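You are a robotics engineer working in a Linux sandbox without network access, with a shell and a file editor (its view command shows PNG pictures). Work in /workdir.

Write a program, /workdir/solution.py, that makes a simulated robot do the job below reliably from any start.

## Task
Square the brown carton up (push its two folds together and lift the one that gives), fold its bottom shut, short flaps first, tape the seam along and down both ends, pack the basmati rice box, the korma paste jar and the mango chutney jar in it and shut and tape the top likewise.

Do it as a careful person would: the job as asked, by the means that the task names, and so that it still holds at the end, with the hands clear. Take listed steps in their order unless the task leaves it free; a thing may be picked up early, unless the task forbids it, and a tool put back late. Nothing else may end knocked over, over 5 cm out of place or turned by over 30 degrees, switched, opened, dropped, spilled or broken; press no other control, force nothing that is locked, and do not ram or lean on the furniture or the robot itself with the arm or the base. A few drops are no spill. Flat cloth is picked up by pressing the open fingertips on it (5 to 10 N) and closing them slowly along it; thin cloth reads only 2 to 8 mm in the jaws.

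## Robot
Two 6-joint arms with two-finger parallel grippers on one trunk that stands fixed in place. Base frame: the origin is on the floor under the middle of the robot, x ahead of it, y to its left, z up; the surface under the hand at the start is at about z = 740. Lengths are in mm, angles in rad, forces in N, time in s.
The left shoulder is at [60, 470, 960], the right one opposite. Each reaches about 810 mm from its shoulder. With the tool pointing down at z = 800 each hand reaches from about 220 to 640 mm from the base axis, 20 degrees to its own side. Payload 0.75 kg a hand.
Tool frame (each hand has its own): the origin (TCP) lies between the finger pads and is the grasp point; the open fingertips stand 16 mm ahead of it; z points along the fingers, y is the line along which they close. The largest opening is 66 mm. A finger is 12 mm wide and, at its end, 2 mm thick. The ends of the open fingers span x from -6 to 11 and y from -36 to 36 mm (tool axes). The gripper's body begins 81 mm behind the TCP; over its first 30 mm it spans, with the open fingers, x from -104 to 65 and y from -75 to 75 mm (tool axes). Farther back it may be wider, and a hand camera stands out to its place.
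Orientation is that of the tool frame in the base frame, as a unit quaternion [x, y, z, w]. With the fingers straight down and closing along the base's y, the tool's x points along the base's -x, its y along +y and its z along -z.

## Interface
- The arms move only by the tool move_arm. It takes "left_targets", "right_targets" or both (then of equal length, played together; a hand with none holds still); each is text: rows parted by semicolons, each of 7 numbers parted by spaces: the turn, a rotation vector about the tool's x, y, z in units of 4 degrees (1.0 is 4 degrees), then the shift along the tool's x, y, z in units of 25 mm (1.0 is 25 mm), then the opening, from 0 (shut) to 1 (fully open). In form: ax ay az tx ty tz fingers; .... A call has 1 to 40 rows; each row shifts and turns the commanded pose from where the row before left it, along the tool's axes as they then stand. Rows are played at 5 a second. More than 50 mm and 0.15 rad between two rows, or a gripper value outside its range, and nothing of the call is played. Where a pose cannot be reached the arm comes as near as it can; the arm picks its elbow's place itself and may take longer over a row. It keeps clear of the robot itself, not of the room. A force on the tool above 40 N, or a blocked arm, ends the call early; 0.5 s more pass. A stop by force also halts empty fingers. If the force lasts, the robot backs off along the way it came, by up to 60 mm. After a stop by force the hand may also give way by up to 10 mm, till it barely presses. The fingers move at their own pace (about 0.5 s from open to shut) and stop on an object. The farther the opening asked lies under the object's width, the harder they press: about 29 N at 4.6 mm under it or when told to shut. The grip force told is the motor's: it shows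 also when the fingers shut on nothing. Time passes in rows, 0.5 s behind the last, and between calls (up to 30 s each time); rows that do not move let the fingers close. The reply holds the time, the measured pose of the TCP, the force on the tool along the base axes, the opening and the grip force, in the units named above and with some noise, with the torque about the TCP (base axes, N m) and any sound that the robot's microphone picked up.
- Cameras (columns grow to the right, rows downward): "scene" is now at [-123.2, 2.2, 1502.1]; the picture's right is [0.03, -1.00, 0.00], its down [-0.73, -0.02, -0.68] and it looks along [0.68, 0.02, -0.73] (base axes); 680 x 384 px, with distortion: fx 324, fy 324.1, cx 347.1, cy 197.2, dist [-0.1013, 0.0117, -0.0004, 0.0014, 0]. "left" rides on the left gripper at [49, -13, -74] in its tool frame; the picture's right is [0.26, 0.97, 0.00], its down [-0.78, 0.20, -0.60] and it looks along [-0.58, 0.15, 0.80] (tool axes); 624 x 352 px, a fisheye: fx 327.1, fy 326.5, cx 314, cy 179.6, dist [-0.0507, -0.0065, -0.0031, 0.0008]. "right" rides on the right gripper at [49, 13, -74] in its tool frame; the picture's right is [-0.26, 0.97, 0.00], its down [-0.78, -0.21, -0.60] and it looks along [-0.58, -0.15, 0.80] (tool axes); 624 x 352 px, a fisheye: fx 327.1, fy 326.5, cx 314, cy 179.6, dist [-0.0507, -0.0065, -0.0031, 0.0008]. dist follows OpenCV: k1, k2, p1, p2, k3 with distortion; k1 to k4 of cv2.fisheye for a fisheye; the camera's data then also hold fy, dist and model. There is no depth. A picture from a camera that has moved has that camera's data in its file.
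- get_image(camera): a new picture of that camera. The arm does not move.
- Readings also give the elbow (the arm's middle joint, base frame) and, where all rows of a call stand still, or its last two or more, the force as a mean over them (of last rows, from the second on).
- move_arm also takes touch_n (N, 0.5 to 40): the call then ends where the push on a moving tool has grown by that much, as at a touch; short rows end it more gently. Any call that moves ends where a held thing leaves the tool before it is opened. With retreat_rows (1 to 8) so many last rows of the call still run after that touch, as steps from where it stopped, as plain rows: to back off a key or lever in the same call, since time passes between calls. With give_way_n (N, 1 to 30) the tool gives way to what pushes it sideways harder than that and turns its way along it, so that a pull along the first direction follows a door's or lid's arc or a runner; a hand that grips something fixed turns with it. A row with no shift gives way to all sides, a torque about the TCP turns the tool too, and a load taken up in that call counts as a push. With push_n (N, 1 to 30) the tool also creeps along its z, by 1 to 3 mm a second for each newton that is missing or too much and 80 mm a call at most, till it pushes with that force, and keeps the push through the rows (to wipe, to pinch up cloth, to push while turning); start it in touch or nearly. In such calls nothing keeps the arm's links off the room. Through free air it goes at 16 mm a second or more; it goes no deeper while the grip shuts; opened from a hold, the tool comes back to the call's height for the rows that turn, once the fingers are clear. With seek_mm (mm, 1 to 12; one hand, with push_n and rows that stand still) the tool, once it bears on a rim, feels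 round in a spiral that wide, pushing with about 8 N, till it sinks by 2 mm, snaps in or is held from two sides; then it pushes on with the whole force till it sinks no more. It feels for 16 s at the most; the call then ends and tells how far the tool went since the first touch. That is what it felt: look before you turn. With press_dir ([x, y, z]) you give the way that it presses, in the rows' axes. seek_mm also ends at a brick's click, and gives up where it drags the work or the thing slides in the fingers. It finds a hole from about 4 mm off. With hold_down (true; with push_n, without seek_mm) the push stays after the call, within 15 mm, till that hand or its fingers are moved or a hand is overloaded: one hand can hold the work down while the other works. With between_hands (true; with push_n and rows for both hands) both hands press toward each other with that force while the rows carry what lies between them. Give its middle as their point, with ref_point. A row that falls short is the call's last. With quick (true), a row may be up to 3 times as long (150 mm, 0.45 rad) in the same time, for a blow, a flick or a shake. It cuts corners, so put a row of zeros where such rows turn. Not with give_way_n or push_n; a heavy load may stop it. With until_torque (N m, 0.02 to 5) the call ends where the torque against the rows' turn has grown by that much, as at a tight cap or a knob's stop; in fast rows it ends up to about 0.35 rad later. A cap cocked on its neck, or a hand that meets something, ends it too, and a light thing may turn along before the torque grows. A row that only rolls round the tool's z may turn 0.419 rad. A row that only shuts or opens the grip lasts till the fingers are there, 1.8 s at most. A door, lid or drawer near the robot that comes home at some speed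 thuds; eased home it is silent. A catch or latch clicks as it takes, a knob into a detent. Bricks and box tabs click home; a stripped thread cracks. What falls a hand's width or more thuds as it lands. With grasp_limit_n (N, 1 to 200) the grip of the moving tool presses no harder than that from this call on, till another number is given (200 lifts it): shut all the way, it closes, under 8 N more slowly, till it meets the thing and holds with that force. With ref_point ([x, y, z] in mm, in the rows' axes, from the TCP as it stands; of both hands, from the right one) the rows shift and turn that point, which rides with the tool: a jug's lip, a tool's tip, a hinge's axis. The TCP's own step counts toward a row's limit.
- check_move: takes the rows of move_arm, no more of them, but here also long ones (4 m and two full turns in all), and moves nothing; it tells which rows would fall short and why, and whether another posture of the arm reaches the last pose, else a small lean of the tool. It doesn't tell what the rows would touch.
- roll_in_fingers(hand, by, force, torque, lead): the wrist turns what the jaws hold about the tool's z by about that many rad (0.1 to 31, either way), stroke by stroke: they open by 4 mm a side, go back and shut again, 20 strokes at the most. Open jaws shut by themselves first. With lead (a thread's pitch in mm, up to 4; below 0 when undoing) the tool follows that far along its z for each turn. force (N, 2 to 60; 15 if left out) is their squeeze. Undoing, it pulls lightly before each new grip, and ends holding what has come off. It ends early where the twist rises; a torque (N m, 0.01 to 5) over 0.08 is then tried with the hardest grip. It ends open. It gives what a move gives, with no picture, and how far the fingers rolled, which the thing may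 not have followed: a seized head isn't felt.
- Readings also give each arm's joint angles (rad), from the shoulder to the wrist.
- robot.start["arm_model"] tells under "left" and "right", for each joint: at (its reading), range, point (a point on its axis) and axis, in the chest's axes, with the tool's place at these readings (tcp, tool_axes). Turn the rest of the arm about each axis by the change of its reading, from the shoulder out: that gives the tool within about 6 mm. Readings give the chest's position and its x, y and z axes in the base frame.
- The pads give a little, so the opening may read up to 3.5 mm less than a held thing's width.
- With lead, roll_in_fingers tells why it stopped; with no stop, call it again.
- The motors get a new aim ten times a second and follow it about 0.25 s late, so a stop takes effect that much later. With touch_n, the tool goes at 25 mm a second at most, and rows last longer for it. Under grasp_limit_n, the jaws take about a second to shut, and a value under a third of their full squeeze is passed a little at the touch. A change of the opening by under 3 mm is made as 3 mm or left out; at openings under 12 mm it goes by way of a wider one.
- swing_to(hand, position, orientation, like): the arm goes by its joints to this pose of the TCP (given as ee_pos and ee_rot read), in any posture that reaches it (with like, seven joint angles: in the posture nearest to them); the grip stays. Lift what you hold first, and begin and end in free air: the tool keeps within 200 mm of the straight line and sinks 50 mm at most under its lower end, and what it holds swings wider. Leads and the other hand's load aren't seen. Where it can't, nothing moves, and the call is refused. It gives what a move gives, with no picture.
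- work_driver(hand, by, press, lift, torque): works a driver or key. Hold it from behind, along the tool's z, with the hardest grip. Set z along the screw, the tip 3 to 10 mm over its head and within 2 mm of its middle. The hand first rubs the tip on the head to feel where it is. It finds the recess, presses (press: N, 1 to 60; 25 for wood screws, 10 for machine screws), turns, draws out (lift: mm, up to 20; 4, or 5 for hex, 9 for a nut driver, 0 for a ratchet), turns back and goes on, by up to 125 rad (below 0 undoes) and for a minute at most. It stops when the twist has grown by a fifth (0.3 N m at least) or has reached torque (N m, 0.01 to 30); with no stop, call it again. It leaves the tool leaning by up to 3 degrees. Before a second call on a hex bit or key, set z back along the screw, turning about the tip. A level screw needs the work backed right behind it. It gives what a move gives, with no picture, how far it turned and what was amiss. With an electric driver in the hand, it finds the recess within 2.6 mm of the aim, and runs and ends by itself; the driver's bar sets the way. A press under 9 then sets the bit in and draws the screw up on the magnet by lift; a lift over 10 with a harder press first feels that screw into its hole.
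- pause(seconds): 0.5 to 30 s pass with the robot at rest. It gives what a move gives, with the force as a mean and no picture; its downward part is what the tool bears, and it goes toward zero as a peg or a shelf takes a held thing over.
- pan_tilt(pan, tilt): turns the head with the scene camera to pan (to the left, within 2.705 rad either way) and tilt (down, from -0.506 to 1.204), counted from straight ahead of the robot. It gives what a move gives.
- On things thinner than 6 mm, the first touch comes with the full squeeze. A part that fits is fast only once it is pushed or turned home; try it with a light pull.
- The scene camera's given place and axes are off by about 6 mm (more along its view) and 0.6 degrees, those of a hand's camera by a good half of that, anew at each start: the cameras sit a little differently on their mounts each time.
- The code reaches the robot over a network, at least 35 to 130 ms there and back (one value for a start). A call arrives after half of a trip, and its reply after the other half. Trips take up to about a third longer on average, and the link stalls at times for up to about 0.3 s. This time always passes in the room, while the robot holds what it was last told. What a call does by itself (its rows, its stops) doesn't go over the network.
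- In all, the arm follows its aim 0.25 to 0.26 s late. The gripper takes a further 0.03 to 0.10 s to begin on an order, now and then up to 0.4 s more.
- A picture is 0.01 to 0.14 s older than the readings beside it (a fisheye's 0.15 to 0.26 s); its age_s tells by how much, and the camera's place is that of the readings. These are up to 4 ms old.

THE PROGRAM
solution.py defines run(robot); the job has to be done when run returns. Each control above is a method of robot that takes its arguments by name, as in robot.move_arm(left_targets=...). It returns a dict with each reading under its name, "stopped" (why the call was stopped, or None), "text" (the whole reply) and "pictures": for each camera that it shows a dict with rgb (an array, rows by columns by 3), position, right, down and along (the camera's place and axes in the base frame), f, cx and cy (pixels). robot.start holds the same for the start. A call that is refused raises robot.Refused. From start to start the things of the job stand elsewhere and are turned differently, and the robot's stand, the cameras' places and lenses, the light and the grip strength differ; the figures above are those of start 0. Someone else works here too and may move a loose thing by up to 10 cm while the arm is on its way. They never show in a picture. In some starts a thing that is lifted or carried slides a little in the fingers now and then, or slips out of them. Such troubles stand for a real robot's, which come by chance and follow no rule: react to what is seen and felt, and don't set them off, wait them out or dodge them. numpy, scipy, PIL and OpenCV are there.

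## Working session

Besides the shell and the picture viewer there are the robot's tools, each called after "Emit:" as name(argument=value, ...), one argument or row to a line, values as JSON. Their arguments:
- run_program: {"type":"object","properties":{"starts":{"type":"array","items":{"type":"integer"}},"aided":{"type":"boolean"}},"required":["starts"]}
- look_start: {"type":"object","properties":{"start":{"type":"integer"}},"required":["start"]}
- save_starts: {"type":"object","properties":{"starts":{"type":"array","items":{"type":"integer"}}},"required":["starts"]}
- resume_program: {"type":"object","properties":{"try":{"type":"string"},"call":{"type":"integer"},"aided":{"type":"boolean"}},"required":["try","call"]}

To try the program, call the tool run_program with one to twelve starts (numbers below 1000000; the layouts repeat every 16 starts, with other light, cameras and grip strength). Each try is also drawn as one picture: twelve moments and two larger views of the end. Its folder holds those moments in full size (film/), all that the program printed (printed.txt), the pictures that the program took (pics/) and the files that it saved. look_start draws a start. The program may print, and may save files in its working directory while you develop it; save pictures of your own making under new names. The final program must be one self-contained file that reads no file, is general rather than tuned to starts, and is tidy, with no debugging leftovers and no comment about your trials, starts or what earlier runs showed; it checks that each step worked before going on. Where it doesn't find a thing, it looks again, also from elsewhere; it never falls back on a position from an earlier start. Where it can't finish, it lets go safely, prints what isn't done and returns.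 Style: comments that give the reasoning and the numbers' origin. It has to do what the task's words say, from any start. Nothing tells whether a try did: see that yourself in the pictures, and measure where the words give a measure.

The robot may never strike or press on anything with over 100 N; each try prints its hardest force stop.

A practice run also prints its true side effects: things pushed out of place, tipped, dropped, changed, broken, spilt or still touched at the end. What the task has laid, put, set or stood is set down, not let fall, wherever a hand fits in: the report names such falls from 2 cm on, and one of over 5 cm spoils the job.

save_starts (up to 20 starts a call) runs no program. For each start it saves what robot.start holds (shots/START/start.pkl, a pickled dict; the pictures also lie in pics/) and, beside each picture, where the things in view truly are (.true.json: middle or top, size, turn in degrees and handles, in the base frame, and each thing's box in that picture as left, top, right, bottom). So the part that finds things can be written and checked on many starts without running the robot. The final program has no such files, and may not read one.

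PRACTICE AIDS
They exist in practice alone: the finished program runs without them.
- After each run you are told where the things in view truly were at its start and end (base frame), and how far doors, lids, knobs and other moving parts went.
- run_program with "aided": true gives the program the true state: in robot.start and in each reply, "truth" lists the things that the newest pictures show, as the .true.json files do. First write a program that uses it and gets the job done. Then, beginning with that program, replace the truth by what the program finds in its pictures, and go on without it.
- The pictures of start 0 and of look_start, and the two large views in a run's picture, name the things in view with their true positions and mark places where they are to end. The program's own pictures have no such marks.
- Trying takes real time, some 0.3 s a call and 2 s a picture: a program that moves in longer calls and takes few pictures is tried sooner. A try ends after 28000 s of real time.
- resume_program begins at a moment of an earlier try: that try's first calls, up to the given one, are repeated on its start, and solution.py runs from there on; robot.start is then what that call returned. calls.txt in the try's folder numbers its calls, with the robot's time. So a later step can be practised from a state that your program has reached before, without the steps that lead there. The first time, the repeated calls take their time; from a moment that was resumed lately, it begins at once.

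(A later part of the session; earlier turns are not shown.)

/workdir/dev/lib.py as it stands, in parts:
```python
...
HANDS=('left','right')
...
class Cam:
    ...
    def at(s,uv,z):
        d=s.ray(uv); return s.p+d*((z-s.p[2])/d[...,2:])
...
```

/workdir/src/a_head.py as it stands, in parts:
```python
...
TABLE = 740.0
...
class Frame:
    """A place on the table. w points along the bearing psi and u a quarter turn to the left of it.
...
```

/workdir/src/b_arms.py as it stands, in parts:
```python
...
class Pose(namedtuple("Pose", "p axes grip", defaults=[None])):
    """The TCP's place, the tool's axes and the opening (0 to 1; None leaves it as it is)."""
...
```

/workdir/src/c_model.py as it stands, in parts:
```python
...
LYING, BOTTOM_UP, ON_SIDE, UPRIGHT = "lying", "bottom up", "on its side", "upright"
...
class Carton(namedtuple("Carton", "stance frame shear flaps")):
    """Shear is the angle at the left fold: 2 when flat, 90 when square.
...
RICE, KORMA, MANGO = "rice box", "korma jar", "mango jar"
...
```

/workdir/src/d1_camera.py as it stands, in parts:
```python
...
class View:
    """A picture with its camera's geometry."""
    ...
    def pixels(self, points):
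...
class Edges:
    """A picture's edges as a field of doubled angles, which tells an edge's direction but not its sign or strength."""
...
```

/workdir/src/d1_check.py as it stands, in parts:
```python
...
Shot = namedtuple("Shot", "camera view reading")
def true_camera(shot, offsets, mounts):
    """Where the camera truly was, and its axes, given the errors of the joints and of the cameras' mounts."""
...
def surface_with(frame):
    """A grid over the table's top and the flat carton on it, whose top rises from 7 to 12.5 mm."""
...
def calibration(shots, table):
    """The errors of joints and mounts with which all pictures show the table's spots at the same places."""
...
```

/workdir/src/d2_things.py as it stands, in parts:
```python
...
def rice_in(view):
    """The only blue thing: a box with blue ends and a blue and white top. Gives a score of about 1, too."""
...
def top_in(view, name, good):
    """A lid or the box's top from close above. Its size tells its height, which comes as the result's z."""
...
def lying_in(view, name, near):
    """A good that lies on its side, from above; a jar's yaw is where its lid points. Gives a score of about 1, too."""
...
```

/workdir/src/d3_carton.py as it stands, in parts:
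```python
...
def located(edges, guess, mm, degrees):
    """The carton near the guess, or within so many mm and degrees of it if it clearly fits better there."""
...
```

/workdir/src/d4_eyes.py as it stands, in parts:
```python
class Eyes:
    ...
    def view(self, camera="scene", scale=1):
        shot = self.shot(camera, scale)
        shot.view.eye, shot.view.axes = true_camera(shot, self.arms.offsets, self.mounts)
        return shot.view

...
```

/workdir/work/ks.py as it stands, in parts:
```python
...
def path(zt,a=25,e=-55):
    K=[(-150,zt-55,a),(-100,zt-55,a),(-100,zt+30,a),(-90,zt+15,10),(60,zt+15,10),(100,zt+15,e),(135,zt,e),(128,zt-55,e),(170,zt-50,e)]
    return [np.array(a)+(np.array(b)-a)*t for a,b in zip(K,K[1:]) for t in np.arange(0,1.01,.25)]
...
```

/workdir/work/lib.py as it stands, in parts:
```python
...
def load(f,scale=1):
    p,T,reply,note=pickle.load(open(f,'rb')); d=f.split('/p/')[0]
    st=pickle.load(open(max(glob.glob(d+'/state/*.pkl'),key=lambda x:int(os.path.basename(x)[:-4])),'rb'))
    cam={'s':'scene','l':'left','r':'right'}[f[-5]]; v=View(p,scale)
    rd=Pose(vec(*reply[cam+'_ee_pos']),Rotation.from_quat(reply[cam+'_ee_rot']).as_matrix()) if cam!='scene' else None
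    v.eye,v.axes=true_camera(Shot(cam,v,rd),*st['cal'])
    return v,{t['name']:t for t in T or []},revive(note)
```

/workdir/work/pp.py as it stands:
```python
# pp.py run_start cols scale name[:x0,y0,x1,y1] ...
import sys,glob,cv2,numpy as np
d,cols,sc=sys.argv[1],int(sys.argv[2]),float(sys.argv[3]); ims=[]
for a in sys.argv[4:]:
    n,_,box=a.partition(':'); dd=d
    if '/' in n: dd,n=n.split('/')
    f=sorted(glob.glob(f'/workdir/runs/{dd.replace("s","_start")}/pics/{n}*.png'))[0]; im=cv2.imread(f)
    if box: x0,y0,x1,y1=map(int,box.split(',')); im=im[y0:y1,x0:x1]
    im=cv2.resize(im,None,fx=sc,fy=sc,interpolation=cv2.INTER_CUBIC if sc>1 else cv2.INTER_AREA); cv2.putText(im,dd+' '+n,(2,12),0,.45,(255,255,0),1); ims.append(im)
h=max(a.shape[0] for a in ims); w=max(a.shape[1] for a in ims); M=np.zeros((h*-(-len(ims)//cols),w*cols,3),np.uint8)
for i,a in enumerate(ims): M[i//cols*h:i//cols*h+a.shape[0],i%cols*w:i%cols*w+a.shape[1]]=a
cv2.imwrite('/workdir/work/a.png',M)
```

```bash
cd /workdir && B=210,130,370,250; python3 work/pp.py 186s247 5 1.7 103:$B 114:$B 125:$B 134:$B 145:$B 156:$B 167:$B 186:$B 197:$B 223:$B; cp work/a.png work/b.png; python3 work/pp.py 186s247 4 0.545 106 121 151 173;  python3 -c "
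import cv2,numpy as np
a,b=cv2.imread('work/b.png'),cv2.imread('work/a.png'); w=min(a.shape[1],b.shape[1]); cv2.imwrite('work/a.png',np.vstack([a[:,:w],b[:,:w]]))"; sed -n 95,150p runs/186_start247/calls.txt | awk '{printf "%s:%s:%s ", $1,$2,substr($4,1,3)}'
```

```text
95:162.1:get 96:167.3:mov 97:168.4:pau 98:168.5:get 99:170.0:mov 100:171.1:pau 101:171.2:get 102:173.9:swi 103:174.0:get 104:174.4:get 105:174.8:get 106:178.6:mov 107:181.2:mov 108:183.4:mov 109:190.8:mov 110:193.0:swi 111:193.1:get 112:193.5:get 113:194.0:get 114:197.7:mov 115:200.3:mov 116:202.5:mov 117:206.4:mov 118:207.3:mov 119:209.3:swi 120:210.1:swi 121:210.2:get 122:211.0:get 123:211.2:get 124:216.3:mov 125:217.4:pau 126:217.5:get 127:218.7:mov 128:219.8:pau 129:219.9:get 130:222.4:swi 131:222.5:get 132:222.9:get 133:223.3:get 134:227.0:mov 135:229.7:mov 136:231.8:mov 137:235.7:mov 138:236.5:mov 139:238.6:swi 140:239.4:swi 141:239.5:get 142:240.2:get 143:240.4:get 144:245.5:mov 145:246.6:pau 146:246.7:get 147:248.0:mov 148:249.1:pau 149:249.2:get 150:251.7:swi 
```

View /workdir/work/a.png

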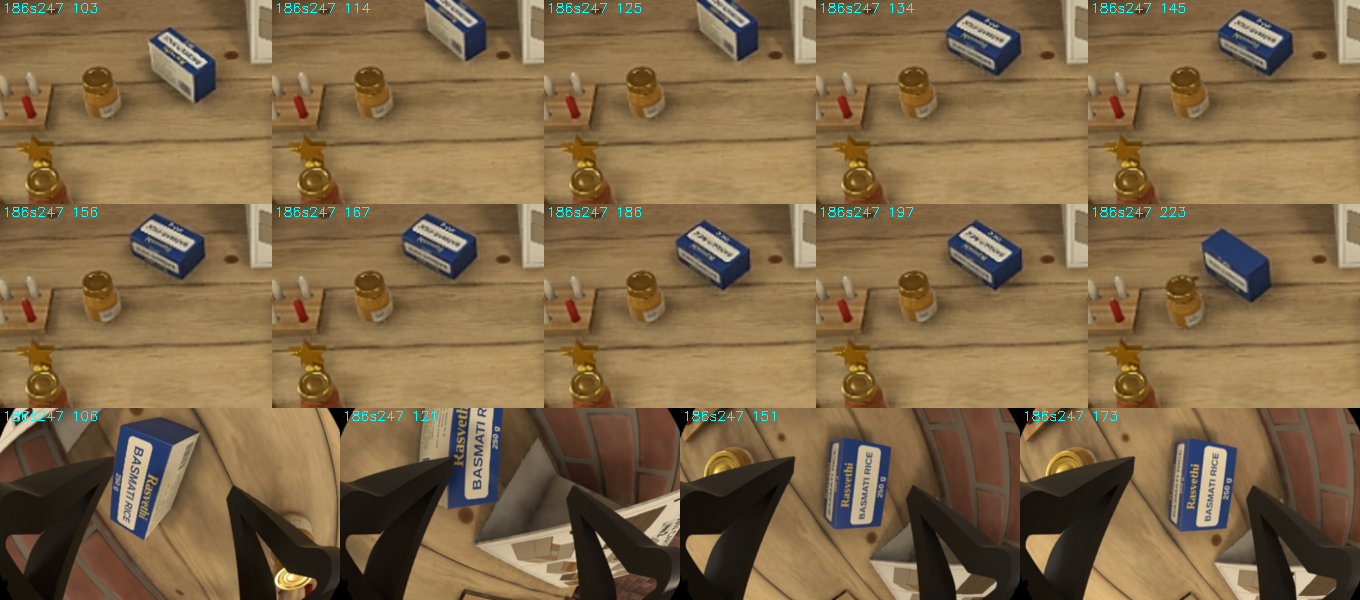

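```bash
cd /workdir && grep -n "^def " src/d2_things.py; sed -n '/^def lying_in/,/^def room_in/p;/^def rice_in/,/^def jar_in/p' src/d2_things.py | head -120; sed -n '/^class View/,/^def /p' src/d1_camera.py | head -60; cat work/lib.py
```

```text
13:def tints(view):
24:def coloured(tint, colour):
30:def lid_coloured(view, tint):
37:def arc(radius, z, start=0, end=360, count=24, middle=(0, 0)):
43:def patch(us, ws, zs):
47:def turned(points, places):
53:def placed(points, places):
57:def shows(view, image, points, places):
62:def lattice(middle, halves, counts):
67:def climb(score, options, halves, rounds=4):
80:def jar_in(view, name, last=None):
106:def rice_in(view):
130:def top_in(view, name, good):
154:def newly_in(view, earlier, name):
162:def lying_in(view, name, near):
192:def gun_in(view):
219:def handle_in(view, gun):
232:def roller_in(view, axes, roller, along):
251:def room_in(view, name, goods):
def rice_in(view):
    """The only blue thing: a box with blue ends and a blue and white top. Gives a score of about 1, too."""
    tint = tints(view)
    blue, cool = coloured(tint, BLUE), coloured(tint, COOL)
    spots = np.insert(GOODS_AREA, 2, TABLE + 45, 1)
    rough = spots[view.sample(blurred(blue, 12), spots).argmax()]
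    if view.sample(blurred(blue, 12), rough[None])[0] < 0.04:
        return 0, None
    sight, (long, short) = rough - view.eye, RICE_HALF
    shares = np.linspace(-0.92, 0.92, 10)
    top, left, right = (patch(us, long * shares, GOOD_TOP) for us in (short * shares, short + vec(2, 7), -short - vec(2, 7)))
    end = patch(short * shares, -long, np.interp(shares, (-1, 1), (TABLE, GOOD_TOP)))

    def score(places):
        # Behind the top is the table. The near end counts by how large it appears, compared with the top.
        askew = places[:, 2] - bearing(sight)
        behind = np.where(askew < 0, shows(view, cool, left, places), shows(view, cool, right, places))
        size = cos(askew) * norm(level(sight)) * (GOOD_TOP - TABLE) / (-2 * long * sight[2])
        return shows(view, cool, top, places) - behind / 2 + size * (shows(view, blue, end, places) - 0.5)

    fit, (x, y, yaw, _) = climb(score, lattice((*rough[:2], bearing(sight), 0), (60, 48, 90, 0), (10, 8, 9, 0)), (6, 6, 10, 0), 3)
    return fit, Good(vec(x, y, 0), yaw)


def top_in(view, name, good):
    """A lid or the box's top from close above. Its size tells its height, which comes as the result's z."""
    edges, tint = Edges(view), tints(view)
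    image = blurred(coloured(tint, BLUE) if name == RICE else lid_coloured(view, tint), 2)
    if name == RICE:
        yaw, spin, tangents = good.yaw, 4, np.repeat([Y, X], (24, 24), 0)
        inner, line, outer = (np.vstack([patch((-short, short), np.linspace(-48, 48, 12), GOOD_TOP),
                                         patch(np.linspace(-20, 20, 12), (-long, long), GOOD_TOP)])
                              for long, short in RICE_HALF + vec(-2, 0, 2)[:, None])
    else:
        # On its near side the lid is seen against the jar, so only the far side has a contrast in colour.
        yaw, spin, tangents = bearing(good.p - view.eye), 0, arc(1, 0, 90, 450, 48)
        line = arc(LID_RADIUS, GOOD_TOP, count=48)
        inner, outer = (arc(LID_RADIUS + more, GOOD_TOP, -110, 110) for more in (-2, 2))

    def score(places):
        return (shows(view, image, inner, places) - shows(view, image, outer, places)
                + edges.support(placed(line, places), turned(tangents, places), edges.coarse).mean(-1))

    fit, (x, y, yaw, rise) = climb(score, lattice((*good.p[:2], yaw, -2), (28, 28, 2 * spin, 14), (14, 14, 2, 2)),
                                   (2, 2, spin, 6))
    return fit, Good(vec(x, y, rise), yaw)


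def newly_in(view, earlier, name):
    """Where a good's colour has appeared since an earlier picture of the head's camera, or None."""
    colour = {RICE: BLUE, KORMA: GOLD, MANGO: CHUTNEY}[name]
    spots = np.insert(GOODS_AREA, 2, TABLE + 30, 1)
    gain = view.sample(blurred(coloured(tints(view), colour) - coloured(tints(earlier), colour), 5), spots)
    return level(spots[gain.argmax()]) if gain.max() > 0.2 else None


def lying_in(view, name, near):
def lying_in(view, name, near):
    """A good that lies on its side, from above; a jar's yaw is where its lid points. Gives a score of about 1, too."""
    """A good that lies on its side, from above; a jar's yaw is where its lid points. Gives a score of about 1, too."""
    edges, tint = Edges(view), tints(view)
    edges, tint = Edges(view), tints(view)
    image, shares = coloured(tint, COOL), np.linspace(-0.8, 0.8, 6)
    image, shares = coloured(tint, COOL), np.linspace(-0.8, 0.8, 6)
    if name == RICE:
    if name == RICE:
        side = patch(LYING_HALF, np.linspace(-48, 48, 12), TABLE + 2 * RICE_HALF[1])
        side = patch(LYING_HALF, np.linspace(-48, 48, 12), TABLE + 2 * RICE_HALF[1])
        ends = patch(LYING_HALF * shares, RICE_HALF[0] * vec(-1, 1), side[0, 2])
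        ends = patch(LYING_HALF * shares, RICE_HALF[0] * vec(-1, 1), side[0, 2])
        marks = []
        marks = []
    else:
    else:
        side = np.vstack([patch(JAR_RADIUS, np.linspace(-28, 6, 8), TABLE + JAR_RADIUS),
        side = np.vstack([patch(JAR_RADIUS, np.linspace(-28, 6, 8), TABLE + JAR_RADIUS),
                          patch(LID_RADIUS, np.linspace(24, 34, 4), TABLE + JAR_RADIUS)])
                          patch(LID_RADIUS, np.linspace(24, 34, 4), TABLE + JAR_RADIUS)])
        ends, neck, lid, body = (np.vstack([arc(radius, w, -55, 55, 6)[:, (0, 2, 1)] + side[0, 2] * Z for radius, w in rings])
        ends, neck, lid, body = (np.vstack([arc(radius, w, -55, 55, 6)[:, (0, 2, 1)] + side[0, 2] * Z for radius, w in rings])
                                 for rings in (((25, -LYING_HALF), (22, 36)), ((20, 19),), ((22, 26), (22, 32)), ((27, -9), (27, 7))))
                                 for rings in (((25, -LYING_HALF), (22, 36)), ((20, 19),), ((22, 26), (22, 32)), ((27, -9), (27, 7))))
        gold, chutney = lid_coloured(view, tint), coloured(tint, CHUTNEY)
        gold, chutney = lid_coloured(view, tint), coloured(tint, CHUTNEY)
        dark = np.minimum(cv2.morphologyEx(np.log(view.rgb[..., 0] + 20), cv2.MORPH_BLACKHAT, np.ones((9, 9))), 0.5)
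        dark = np.minimum(cv2.morphologyEx(np.log(view.rgb[..., 0] + 20), cv2.MORPH_BLACKHAT, np.ones((9, 9))), 0.5)
        image = np.max([image, gold, chutney], 0)
        image = np.max([image, gold, chutney], 0)
        marks = [(0.3 * (gold - 1), lid), (0.3 * ((gold if name == KORMA else chutney) - 1), body), (dark, neck)]
        marks = [(0.3 * (gold - 1), lid), (0.3 * ((gold if name == KORMA else chutney) - 1), body), (dark, neck)]
    line = np.vstack([side, side * (-1, 1, 1), ends])
    line = np.vstack([side, side * (-1, 1, 1), ends])
    outward = np.repeat([X, -X, -Y, Y], (12, 12, 6, 6), 0)
    outward = np.repeat([X, -X, -Y, Y], (12, 12, 6, 6), 0)
    image = blurred(image, 1.5)
    image = blurred(image, 1.5)
    marks += [(image, line - 4 * outward), (-image, line + 4 * outward)]
    marks += [(image, line - 4 * outward), (-image, line + 4 * outward)]


    def score(places):
    def score(places):
        return (sum(shows(view, mark, points, places) for mark, points in marks)
        return (sum(shows(view, mark, points, places) for mark, points in marks)
                + edges.support(placed(line, places), turned(np.cross(Z, outward), places), edges.coarse).mean(-1))
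                + edges.support(placed(line, places), turned(np.cross(Z, outward), places), edges.coarse).mean(-1))


    fit, (x, y, yaw, _) = climb(score, lattice((*near[:2], 0, 0), (66, 66, 180, 0), (13, 13, 18, 0)), (4, 4, 8, 0))
    fit, (x, y, yaw, _) = climb(score, lattice((*near[:2], 0, 0), (66, 66, 180, 0), (13, 13, 18, 0)), (4, 4, 8, 0))
    return fit, Good(vec(x, y, 0), yaw)
    return fit, Good(vec(x, y, 0), yaw)




def gun_in(view):
def gun_in(view):
    """The tape gun as it lies: a red handle, and a red hub in an orange roll. Gives a score of up to 1, too."""
    """The tape gun as it lies: a red handle, and a red hub in an orange roll. Gives a score of up to 1, too."""
class View:
    """A picture with its camera's geometry."""

    def __init__(self, picture, scale=1):
        self.rgb = cv2.resize(np.float32(picture["rgb"]), None, fx=scale, fy=scale, interpolation=cv2.INTER_AREA)
        self.eye = vec(*picture["position"])
        a, _, b = np.linalg.svd(np.column_stack([picture["right"], picture["down"], picture["along"]]))
        self.axes = a @ b
        self.focal = scale * vec(picture["f"], picture["fy"])
        self.middle = scale * (vec(picture["cx"], picture["cy"]) + 0.5) - 0.5
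        self.dist, self.fisheye = vec(*picture["dist"]), picture["model"] == "fisheye"

    def pixels(self, points):
        x, y, z = np.moveaxis((points - self.eye) @ self.axes, -1, 0)
        k = self.dist
        if self.fisheye:
            r = np.hypot(x, y) + 1e-9
            t = np.arctan2(r, z)
            scale = t * np.polyval([*k[::-1], 1], t * t) / r
            return np.stack([x * scale, y * scale], -1) * self.focal + self.middle
        x, y = x / z, y / z
        r2 = x * x + y * y
        scale = 1 + r2 * (k[0] + r2 * (k[1] + r2 * k[4]))
        return np.stack([x * scale + 2 * k[2] * x * y + k[3] * (r2 + 2 * x * x),
                         y * scale + k[2] * (r2 + 2 * y * y) + 2 * k[3] * x * y], -1) * self.focal + self.middle

    def rays(self, pixels):
        matrix = np.vstack([np.column_stack([np.diag(self.focal), self.middle]), Z])
        undistort = cv2.fisheye.undistortPoints if self.fisheye else cv2.undistortPoints
        flat = undistort(np.asarray(pixels, float).reshape(-1, 1, 2), matrix, self.dist).reshape(np.shape(pixels))
        return np.concatenate([flat, np.ones_like(flat[..., :1])], -1) @ self.axes.T

    def onto(self, points, origin, normal):
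        """The points, moved along their lines of sight into a plane."""
        rays = points - self.eye
        return self.eye + rays * ((origin - self.eye) @ normal / (rays @ normal))[..., None]

    def sample(self, image, points):
        """An image of the picture's size, read off where the points appear; 0 outside it."""
        return read_off(image, self.pixels(points))


def read_off(image, pixels):
import glob,pickle,os,warnings
warnings.simplefilter('ignore')
for f in sorted(glob.glob('/workdir/src/*.py')): exec(open(f).read())
np.set_printoptions(precision=1,suppress=True,linewidth=200)
def revive(o):
    if isinstance(o, dict): return globals()[o['_t']](*map(revive, o['a'])) if '_t' in o else {k: revive(v) for k, v in o.items()}
    if type(o) in (list, tuple): return type(o)(map(revive, o))
    return o
def load(f,scale=1):
    p,T,reply,note=pickle.load(open(f,'rb')); d=f.split('/p/')[0]
    st=pickle.load(open(max(glob.glob(d+'/state/*.pkl'),key=lambda x:int(os.path.basename(x)[:-4])),'rb'))
    cam={'s':'scene','l':'left','r':'right'}[f[-5]]; v=View(p,scale)
    rd=Pose(vec(*reply[cam+'_ee_pos']),Rotation.from_quat(reply[cam+'_ee_rot']).as_matrix()) if cam!='scene' else None
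    v.eye,v.axes=true_camera(Shot(cam,v,rd),*st['cal'])
    return v,{t['name']:t for t in T or []},revive(note)
```

```bash
cd /workdir && cat > work/un.py <<'E'
# unaided run's pictures as calibrated views
exec(open('/workdir/work/lib.py').read())
import json
from PIL import Image
MOUNT={}
for c in HANDS:
    p,_,r,_=pickle.load(open(sorted(glob.glob(f'/workdir/runs/185_start196/p/*{c[0]}.pkl'))[0],'rb')); v=View(p); R=Rotation.from_quat(r[c+'_ee_rot']).as_matrix()
    MOUNT[c]=R.T@(v.eye-r[c+'_ee_pos']),R.T@v.axes
def ushot(d,n,scale=1):
    f=glob.glob(f'{d}/pics/{n:03d}_*.png')[0]; c=f.split('_')[-1][:-4]; p=json.load(open(f[:-4]+'.json')); p['rgb']=np.array(Image.open(f).convert('RGB')); v=View(p,scale)
    if c=='scene': return Shot(c,v,None)
    R=v.axes@MOUNT[c][1].T; return Shot(c,v,Pose(v.eye-R@MOUNT[c][0],R))
def ucal(d):
    f='/workdir/work/cal_'+os.path.basename(d)+'.pkl'
    if not os.path.exists(f):
        c=located(Edges(ushot(d,4).view),Carton(LYING,Frame((420,-150),0),2,(0,)*8),170,44)[1]
        pickle.dump(calibration([ushot(d,5)]+[ushot(d,9+5*i+k) for i in range(8) for k in (0,1)],surface_with(c.frame)),open(f,'wb'))
    return pickle.load(open(f,'rb'))
def uview(d,n,scale=1):
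    s=ushot(d,n,scale); s.view.eye,s.view.axes=true_camera(s,*ucal(d)); return s.view
E
cat > work/t1.py <<'E'
exec(open('/workdir/work/un.py').read())
d='runs/186_start247'; ims=[]
for s,ns in ((114,(117,121)),(145,(148,151)),(167,(170,173)),(197,(200,203)),(223,(217,220))):
    sc,g=rice_in(uview(d,s)); print(s,round(sc,2),g.p,round(g.yaw))
    for n in ns:
        v=uview(d,n,.5); sc,l=lying_in(v,RICE,g.p); st,t=top_in(uview(d,n),RICE,l); print('   ',n,'lying %.2f'%sc,l.p,round(l.yaw),'standing %.2f'%st,t.p,'eye',v.eye)
        im=cv2.resize(v.rgb[...,::-1].astype(np.uint8),None,fx=1,fy=1); F=Frame(l.p,l.yaw)
        cv2.polylines(im,[np.int32(v.pixels(np.array([F.at(a*33,b*52.5,TABLE+46) for a,b in ((1,1),(1,-1),(-1,-1),(-1,1))])))],True,(0,255,0),1); ims.append(im[:,40:290])
cv2.imwrite('work/a.png',np.vstack([np.hstack(ims[0::2]),np.hstack(ims[1::2])]))
E
python3 work/t1.py
```

```text
114 0.97 [661.2  37.    0. ] 40
    117 lying 0.29 [706.9  25.8   0. ] -42 standing 0.27 [686.9  32.3  10.5] eye [555.  106.7 947.6]
    121 lying 0.39 [657.4  27.1   0. ] 38 standing 0.60 [656.4  36.1  -1.6] eye [590.9  81.3 909.6]
145 0.74 [622.2  62.5   0. ] 50
    148 lying 0.78 [625.6  63.8   0. ] 52 standing 0.48 [625.6  69.8  -1.6] eye [529.  119.8 965.2]
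    151 lying 0.80 [626.3  64.2   0. ] -127 standing 0.48 [628.7  73.   -0.5] eye [557.7 144.  965.4]
167 0.74 [622.2  62.5   0. ] 50
    170 lying 0.76 [625.8  64.5   0. ] -128 standing 0.56 [632.2  59.9 -19.8] eye [528.1 122.4 963.5]
    173 lying 0.78 [626.3  64.8   0. ] -128 standing 0.50 [628.5  73.1  -1.2] eye [555.3 145.  960. ]
197 0.75 [601.8  58.2   0. ] 46
    200 lying 0.78 [606.3  61.1   0. ] -134 standing 0.58 [611.5  56.2 -19. ] eye [515.3 113.8 967.6]
    203 lying 0.82 [606.6  61.6   0. ] 46 standing 0.57 [612.1  56.2 -19.4] eye [543.9 138.6 965.7]
223 1.12 [579.5  94.8   0. ] 46
    217 lying 0.73 [580.  96.   0.] -134 standing 0.99 [575.   93.5  -0.5] eye [531.5 143.4 971.7]
    220 lying 0.69 [579.2  95.5   0. ] -134 standing 0.98 [574.6  93.5  -0.5] eye [533.5 150.6 967.6]
```

View /workdir/work/a.png

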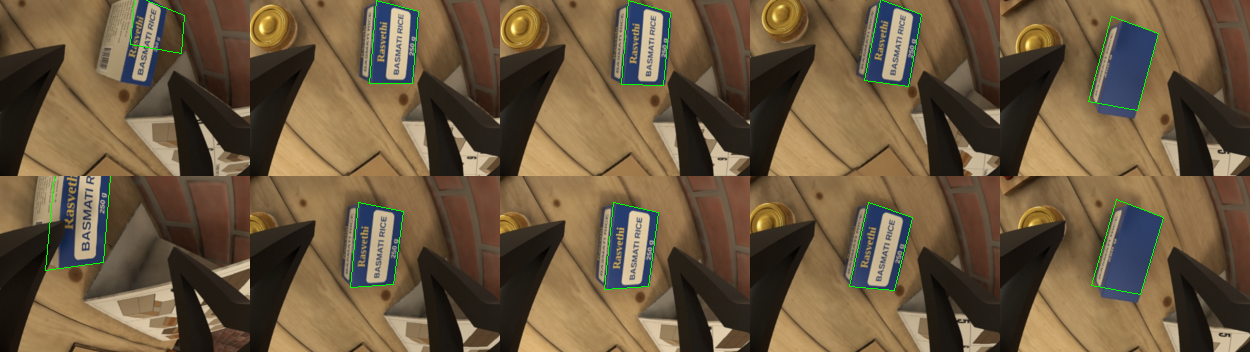

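```bash
cd /workdir && ls && wc -l src/*.py && grep -n "def " src/e_job.py && grep -n "def lying" -A45 src/d4_eyes.py
```

```text
__pycache__
bak
bld
dev
last
lg
mk
pics
rr
runs
shots
sl
solution.py
src
st
start0
tl
vis
work
   106 src/a_head.py
   286 src/b_arms.py
    52 src/c_model.py
    82 src/d1_camera.py
   109 src/d1_check.py
   275 src/d2_things.py
   187 src/d3_carton.py
   142 src/d4_eyes.py
  1089 src/e_job.py
  2328 total
18:def both(make):
22:def on_flap(hand, frame, outward, half, hinge, angle, radius, lean, camera, gap=6, aside=0):
29:def on_short_flap(hand, frame, stance, angle, radius, lean, push=0, camera=-135, **more):
36:def on_long_flap(hand, frame, stance, angle, radius=60, gap=6, up=0):
43:def pinching(frame, point, pitch, swung=0):
52:    def __init__(self, robot):
65:    def expect(self, **changes):
68:    def look(self, lost=False):
72:    def look_past_hands(self, **changes):
76:    def calibrate(self):
79:    def confirm(self):
84:    def to_do(self):
89:    def next_step(self):
120:    def work(self):
126:    def go_on(self, lost):
141:    def count(self, name):
146:    def put_back(self):
155:    def stand_back(self):
177:    def grip_on(name, good):
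185:    def pick(self, name):
218:    def put(self, foot, height, over, aside=np.zeros(3)):
227:        def above(step):
243:    def in_carton(self, point):
246:    def right_good(self):
265:    def tip_up(self, name, edge, way):
277:        def at(ahead, up):
289:    def off_the_work(self, points):
296:    def too_far(self, name):
300:    def in_the_way(self, name):
307:    def parking(self, name, room):
327:    def beyond_grasp(self, name):
333:    def draw_nearer(self, name, room):
341:        def on_top(ahead, up):
355:    def make_room(self):
367:        def awkward(pose):
382:    def pack(self):
397:    def at_folds(frame, shear=0, push=0, gap=0, up=0, jaws=13):
415:    def land_at_folds(self, frame, hands, **hold):
425:    def through(self, offsets, *ways, **options):
428:    def drag(self, frame, place, spots):
432:        def on_top(frame, up):
453:    def fetch(self):
461:    def span(self):
465:    def close_in(self, frame, hold):
487:    def open_up(self):
496:        def stage(shear, push=0, **more):
515:    def stand_up(self):
523:        def flap(tilt, up=0):
549:    def pinch_short_flaps(self):
558:        def plain(frame, shear, s, angle=0):
566:        def poses(frame, shear, up=0, flaps=(0, 0)):
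567:            def pose(h, s):
587:    def steer(self, poses, heights):
599:    def square(self):
619:    def let_crease_set(self):
623:    def catch_up(self, frame):
635:    def fold_short_bottom(self):
649:        def way(hand, *stages, **more):
652:        def by_outer_finger(*stages):
693:    def fold_long_bottom(self):
709:    def splay(self):
718:            def way(*stages):
728:    def fold_top(self):
732:        def short(hand, *stages, **more):
757:    def slant_of(gun):
761:    def take_gun(self, gun, leaned=True):
770:        def grip_on(gun, up=0, back=0):
791:    def put_gun_back(self):
802:    def turn_gun_over(self, gun):
812:        def on_arc(angle, up=0):
823:    def tidy_gun(self):
838:    def gun_pose(self, frame, u, w, z, tilt):
844:    def gun_in_reach(self, frame, pose):
847:    def roller_at(self, frame):
851:    def roll(self, frame, u=0, w=0, z=0, tilt=0, yaw=0, push=0, step=5, rest=0):
862:    def roller_on_end(self, frame, end, push):
875:    def press_on_end(self, frame, end, push):
882:    def roll_on_end(self, frame, end, push, height):
890:    def tape_up_right_end(self, frame, top):
919:    def tape_along_top(self, frame, top, *stops):
927:    def tape_down_left_end(self, frame, top):
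946:    def hold_seam(self, top):
953:        def over(frame):
964:    def tape(self):
987:    def note_tape(self):
992:    def taping_step(self):
999:    def take_by_the_ends(self, w, z):
1006:        def poses(frame, w, z, gap=-17):
1017:        def through(*stages, **options):
1027:    def slide_home(self, mm=14, degrees=4):
1041:    def tip_over(self):
1054:    def set_upright(self):
1060:        def pose(frame, w, z, pitch):
1083:def run(robot):
96:    def lying(self, name, near):
97-        """The good if it lies on its side, else None. From anywhere but right above, a standing box looks as wide."""
98-        focus = vec(-63, 17, 131)    # in the tool's axes: what the camera sees between the open fingertips
99-        for _ in range(2):
100-            # At this lean the camera looks down, and the gripper's long side keeps off the trunk and the wall.
101-            jaws = unit(level(SHOULDER["left"] - near)) * (1 if near[0] < 420 else -1)
102-            axes = turn(jaws, 26) @ tool_axes(-Z, jaws)
103-            pose = Pose(near + (TABLE + JAR_RADIUS) * Z - axes @ focus, axes, 1)
104-            self.arms.swing({"left": within_reach("left", pose, pivot=focus)})
105-            self.arms.call("pause", seconds=0.5)
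106-            score, good = lying_in(self.view("left", 0.5), name, near)
107-            near = good.p
108-        # Far out, the camera looks at a slant and sees a standing jar's side, but then its lid fits better.
109-        standing = 0 if name == RICE else top_in(self.view("left"), name, good)[0]
110-        return good if score > max(0.8, standing) else None
111-
112-    def room(self, name, goods):
113-        return room_in(self.view(), name, goods)
114-
115-    def gun(self):
116-        return self.find("tape gun", "right", gun_in, 0.5)
117-
118-    def gun_under_hand(self, gun):
119-        score, seen = handle_in(self.view("right"), gun)
120-        # Glare can hide the handle's front, a third of its outline; then the sides do if both cameras agree.
121-        if score < (0.5 if seen.near(gun, 18, 5) else 0.7):
122-            raise Setback("the tape gun is not under the hand")
123-        return seen
124-
125-    def roller(self, guess, along):
126-        """The roller in the right tool's axes."""
127-        view, hand = self.view(), self.arms.measured("right")
128-        lying = hand.axes @ turn(Y, -GUN_LEAN)
129-        score, seen = roller_in(view, lying[:, (1, 0, 2)] * (-1, 1, -1), hand.p + hand.axes @ guess, along)
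130-        return hand.axes.T @ (seen - hand.p) if score > 0.3 else guess
131-
132-    def tape_on(self, carton):
133-        """The share of the seam under tape, and its lengths down both ends; the right hand looks behind the carton."""
134-        view = self.view()
135-        if tape_along(view, carton) < 0.5:
136-            return 0, 0, 0
137-        pose = Pose(carton.frame.at(-205, -15, HINGE[carton.stance] + 60), turn(Z, carton.frame.psi + 90) @ DOWN, 1)
138-        self.arms.swing({"right": within_reach("right", pose)})
139-        behind = self.view("right", 0.3)
140-        behind.eye -= offset_in(behind, carton._replace(flaps=SHUT[carton.stance]))
141-        self.arms.put_at("right", HOME["right"])
```

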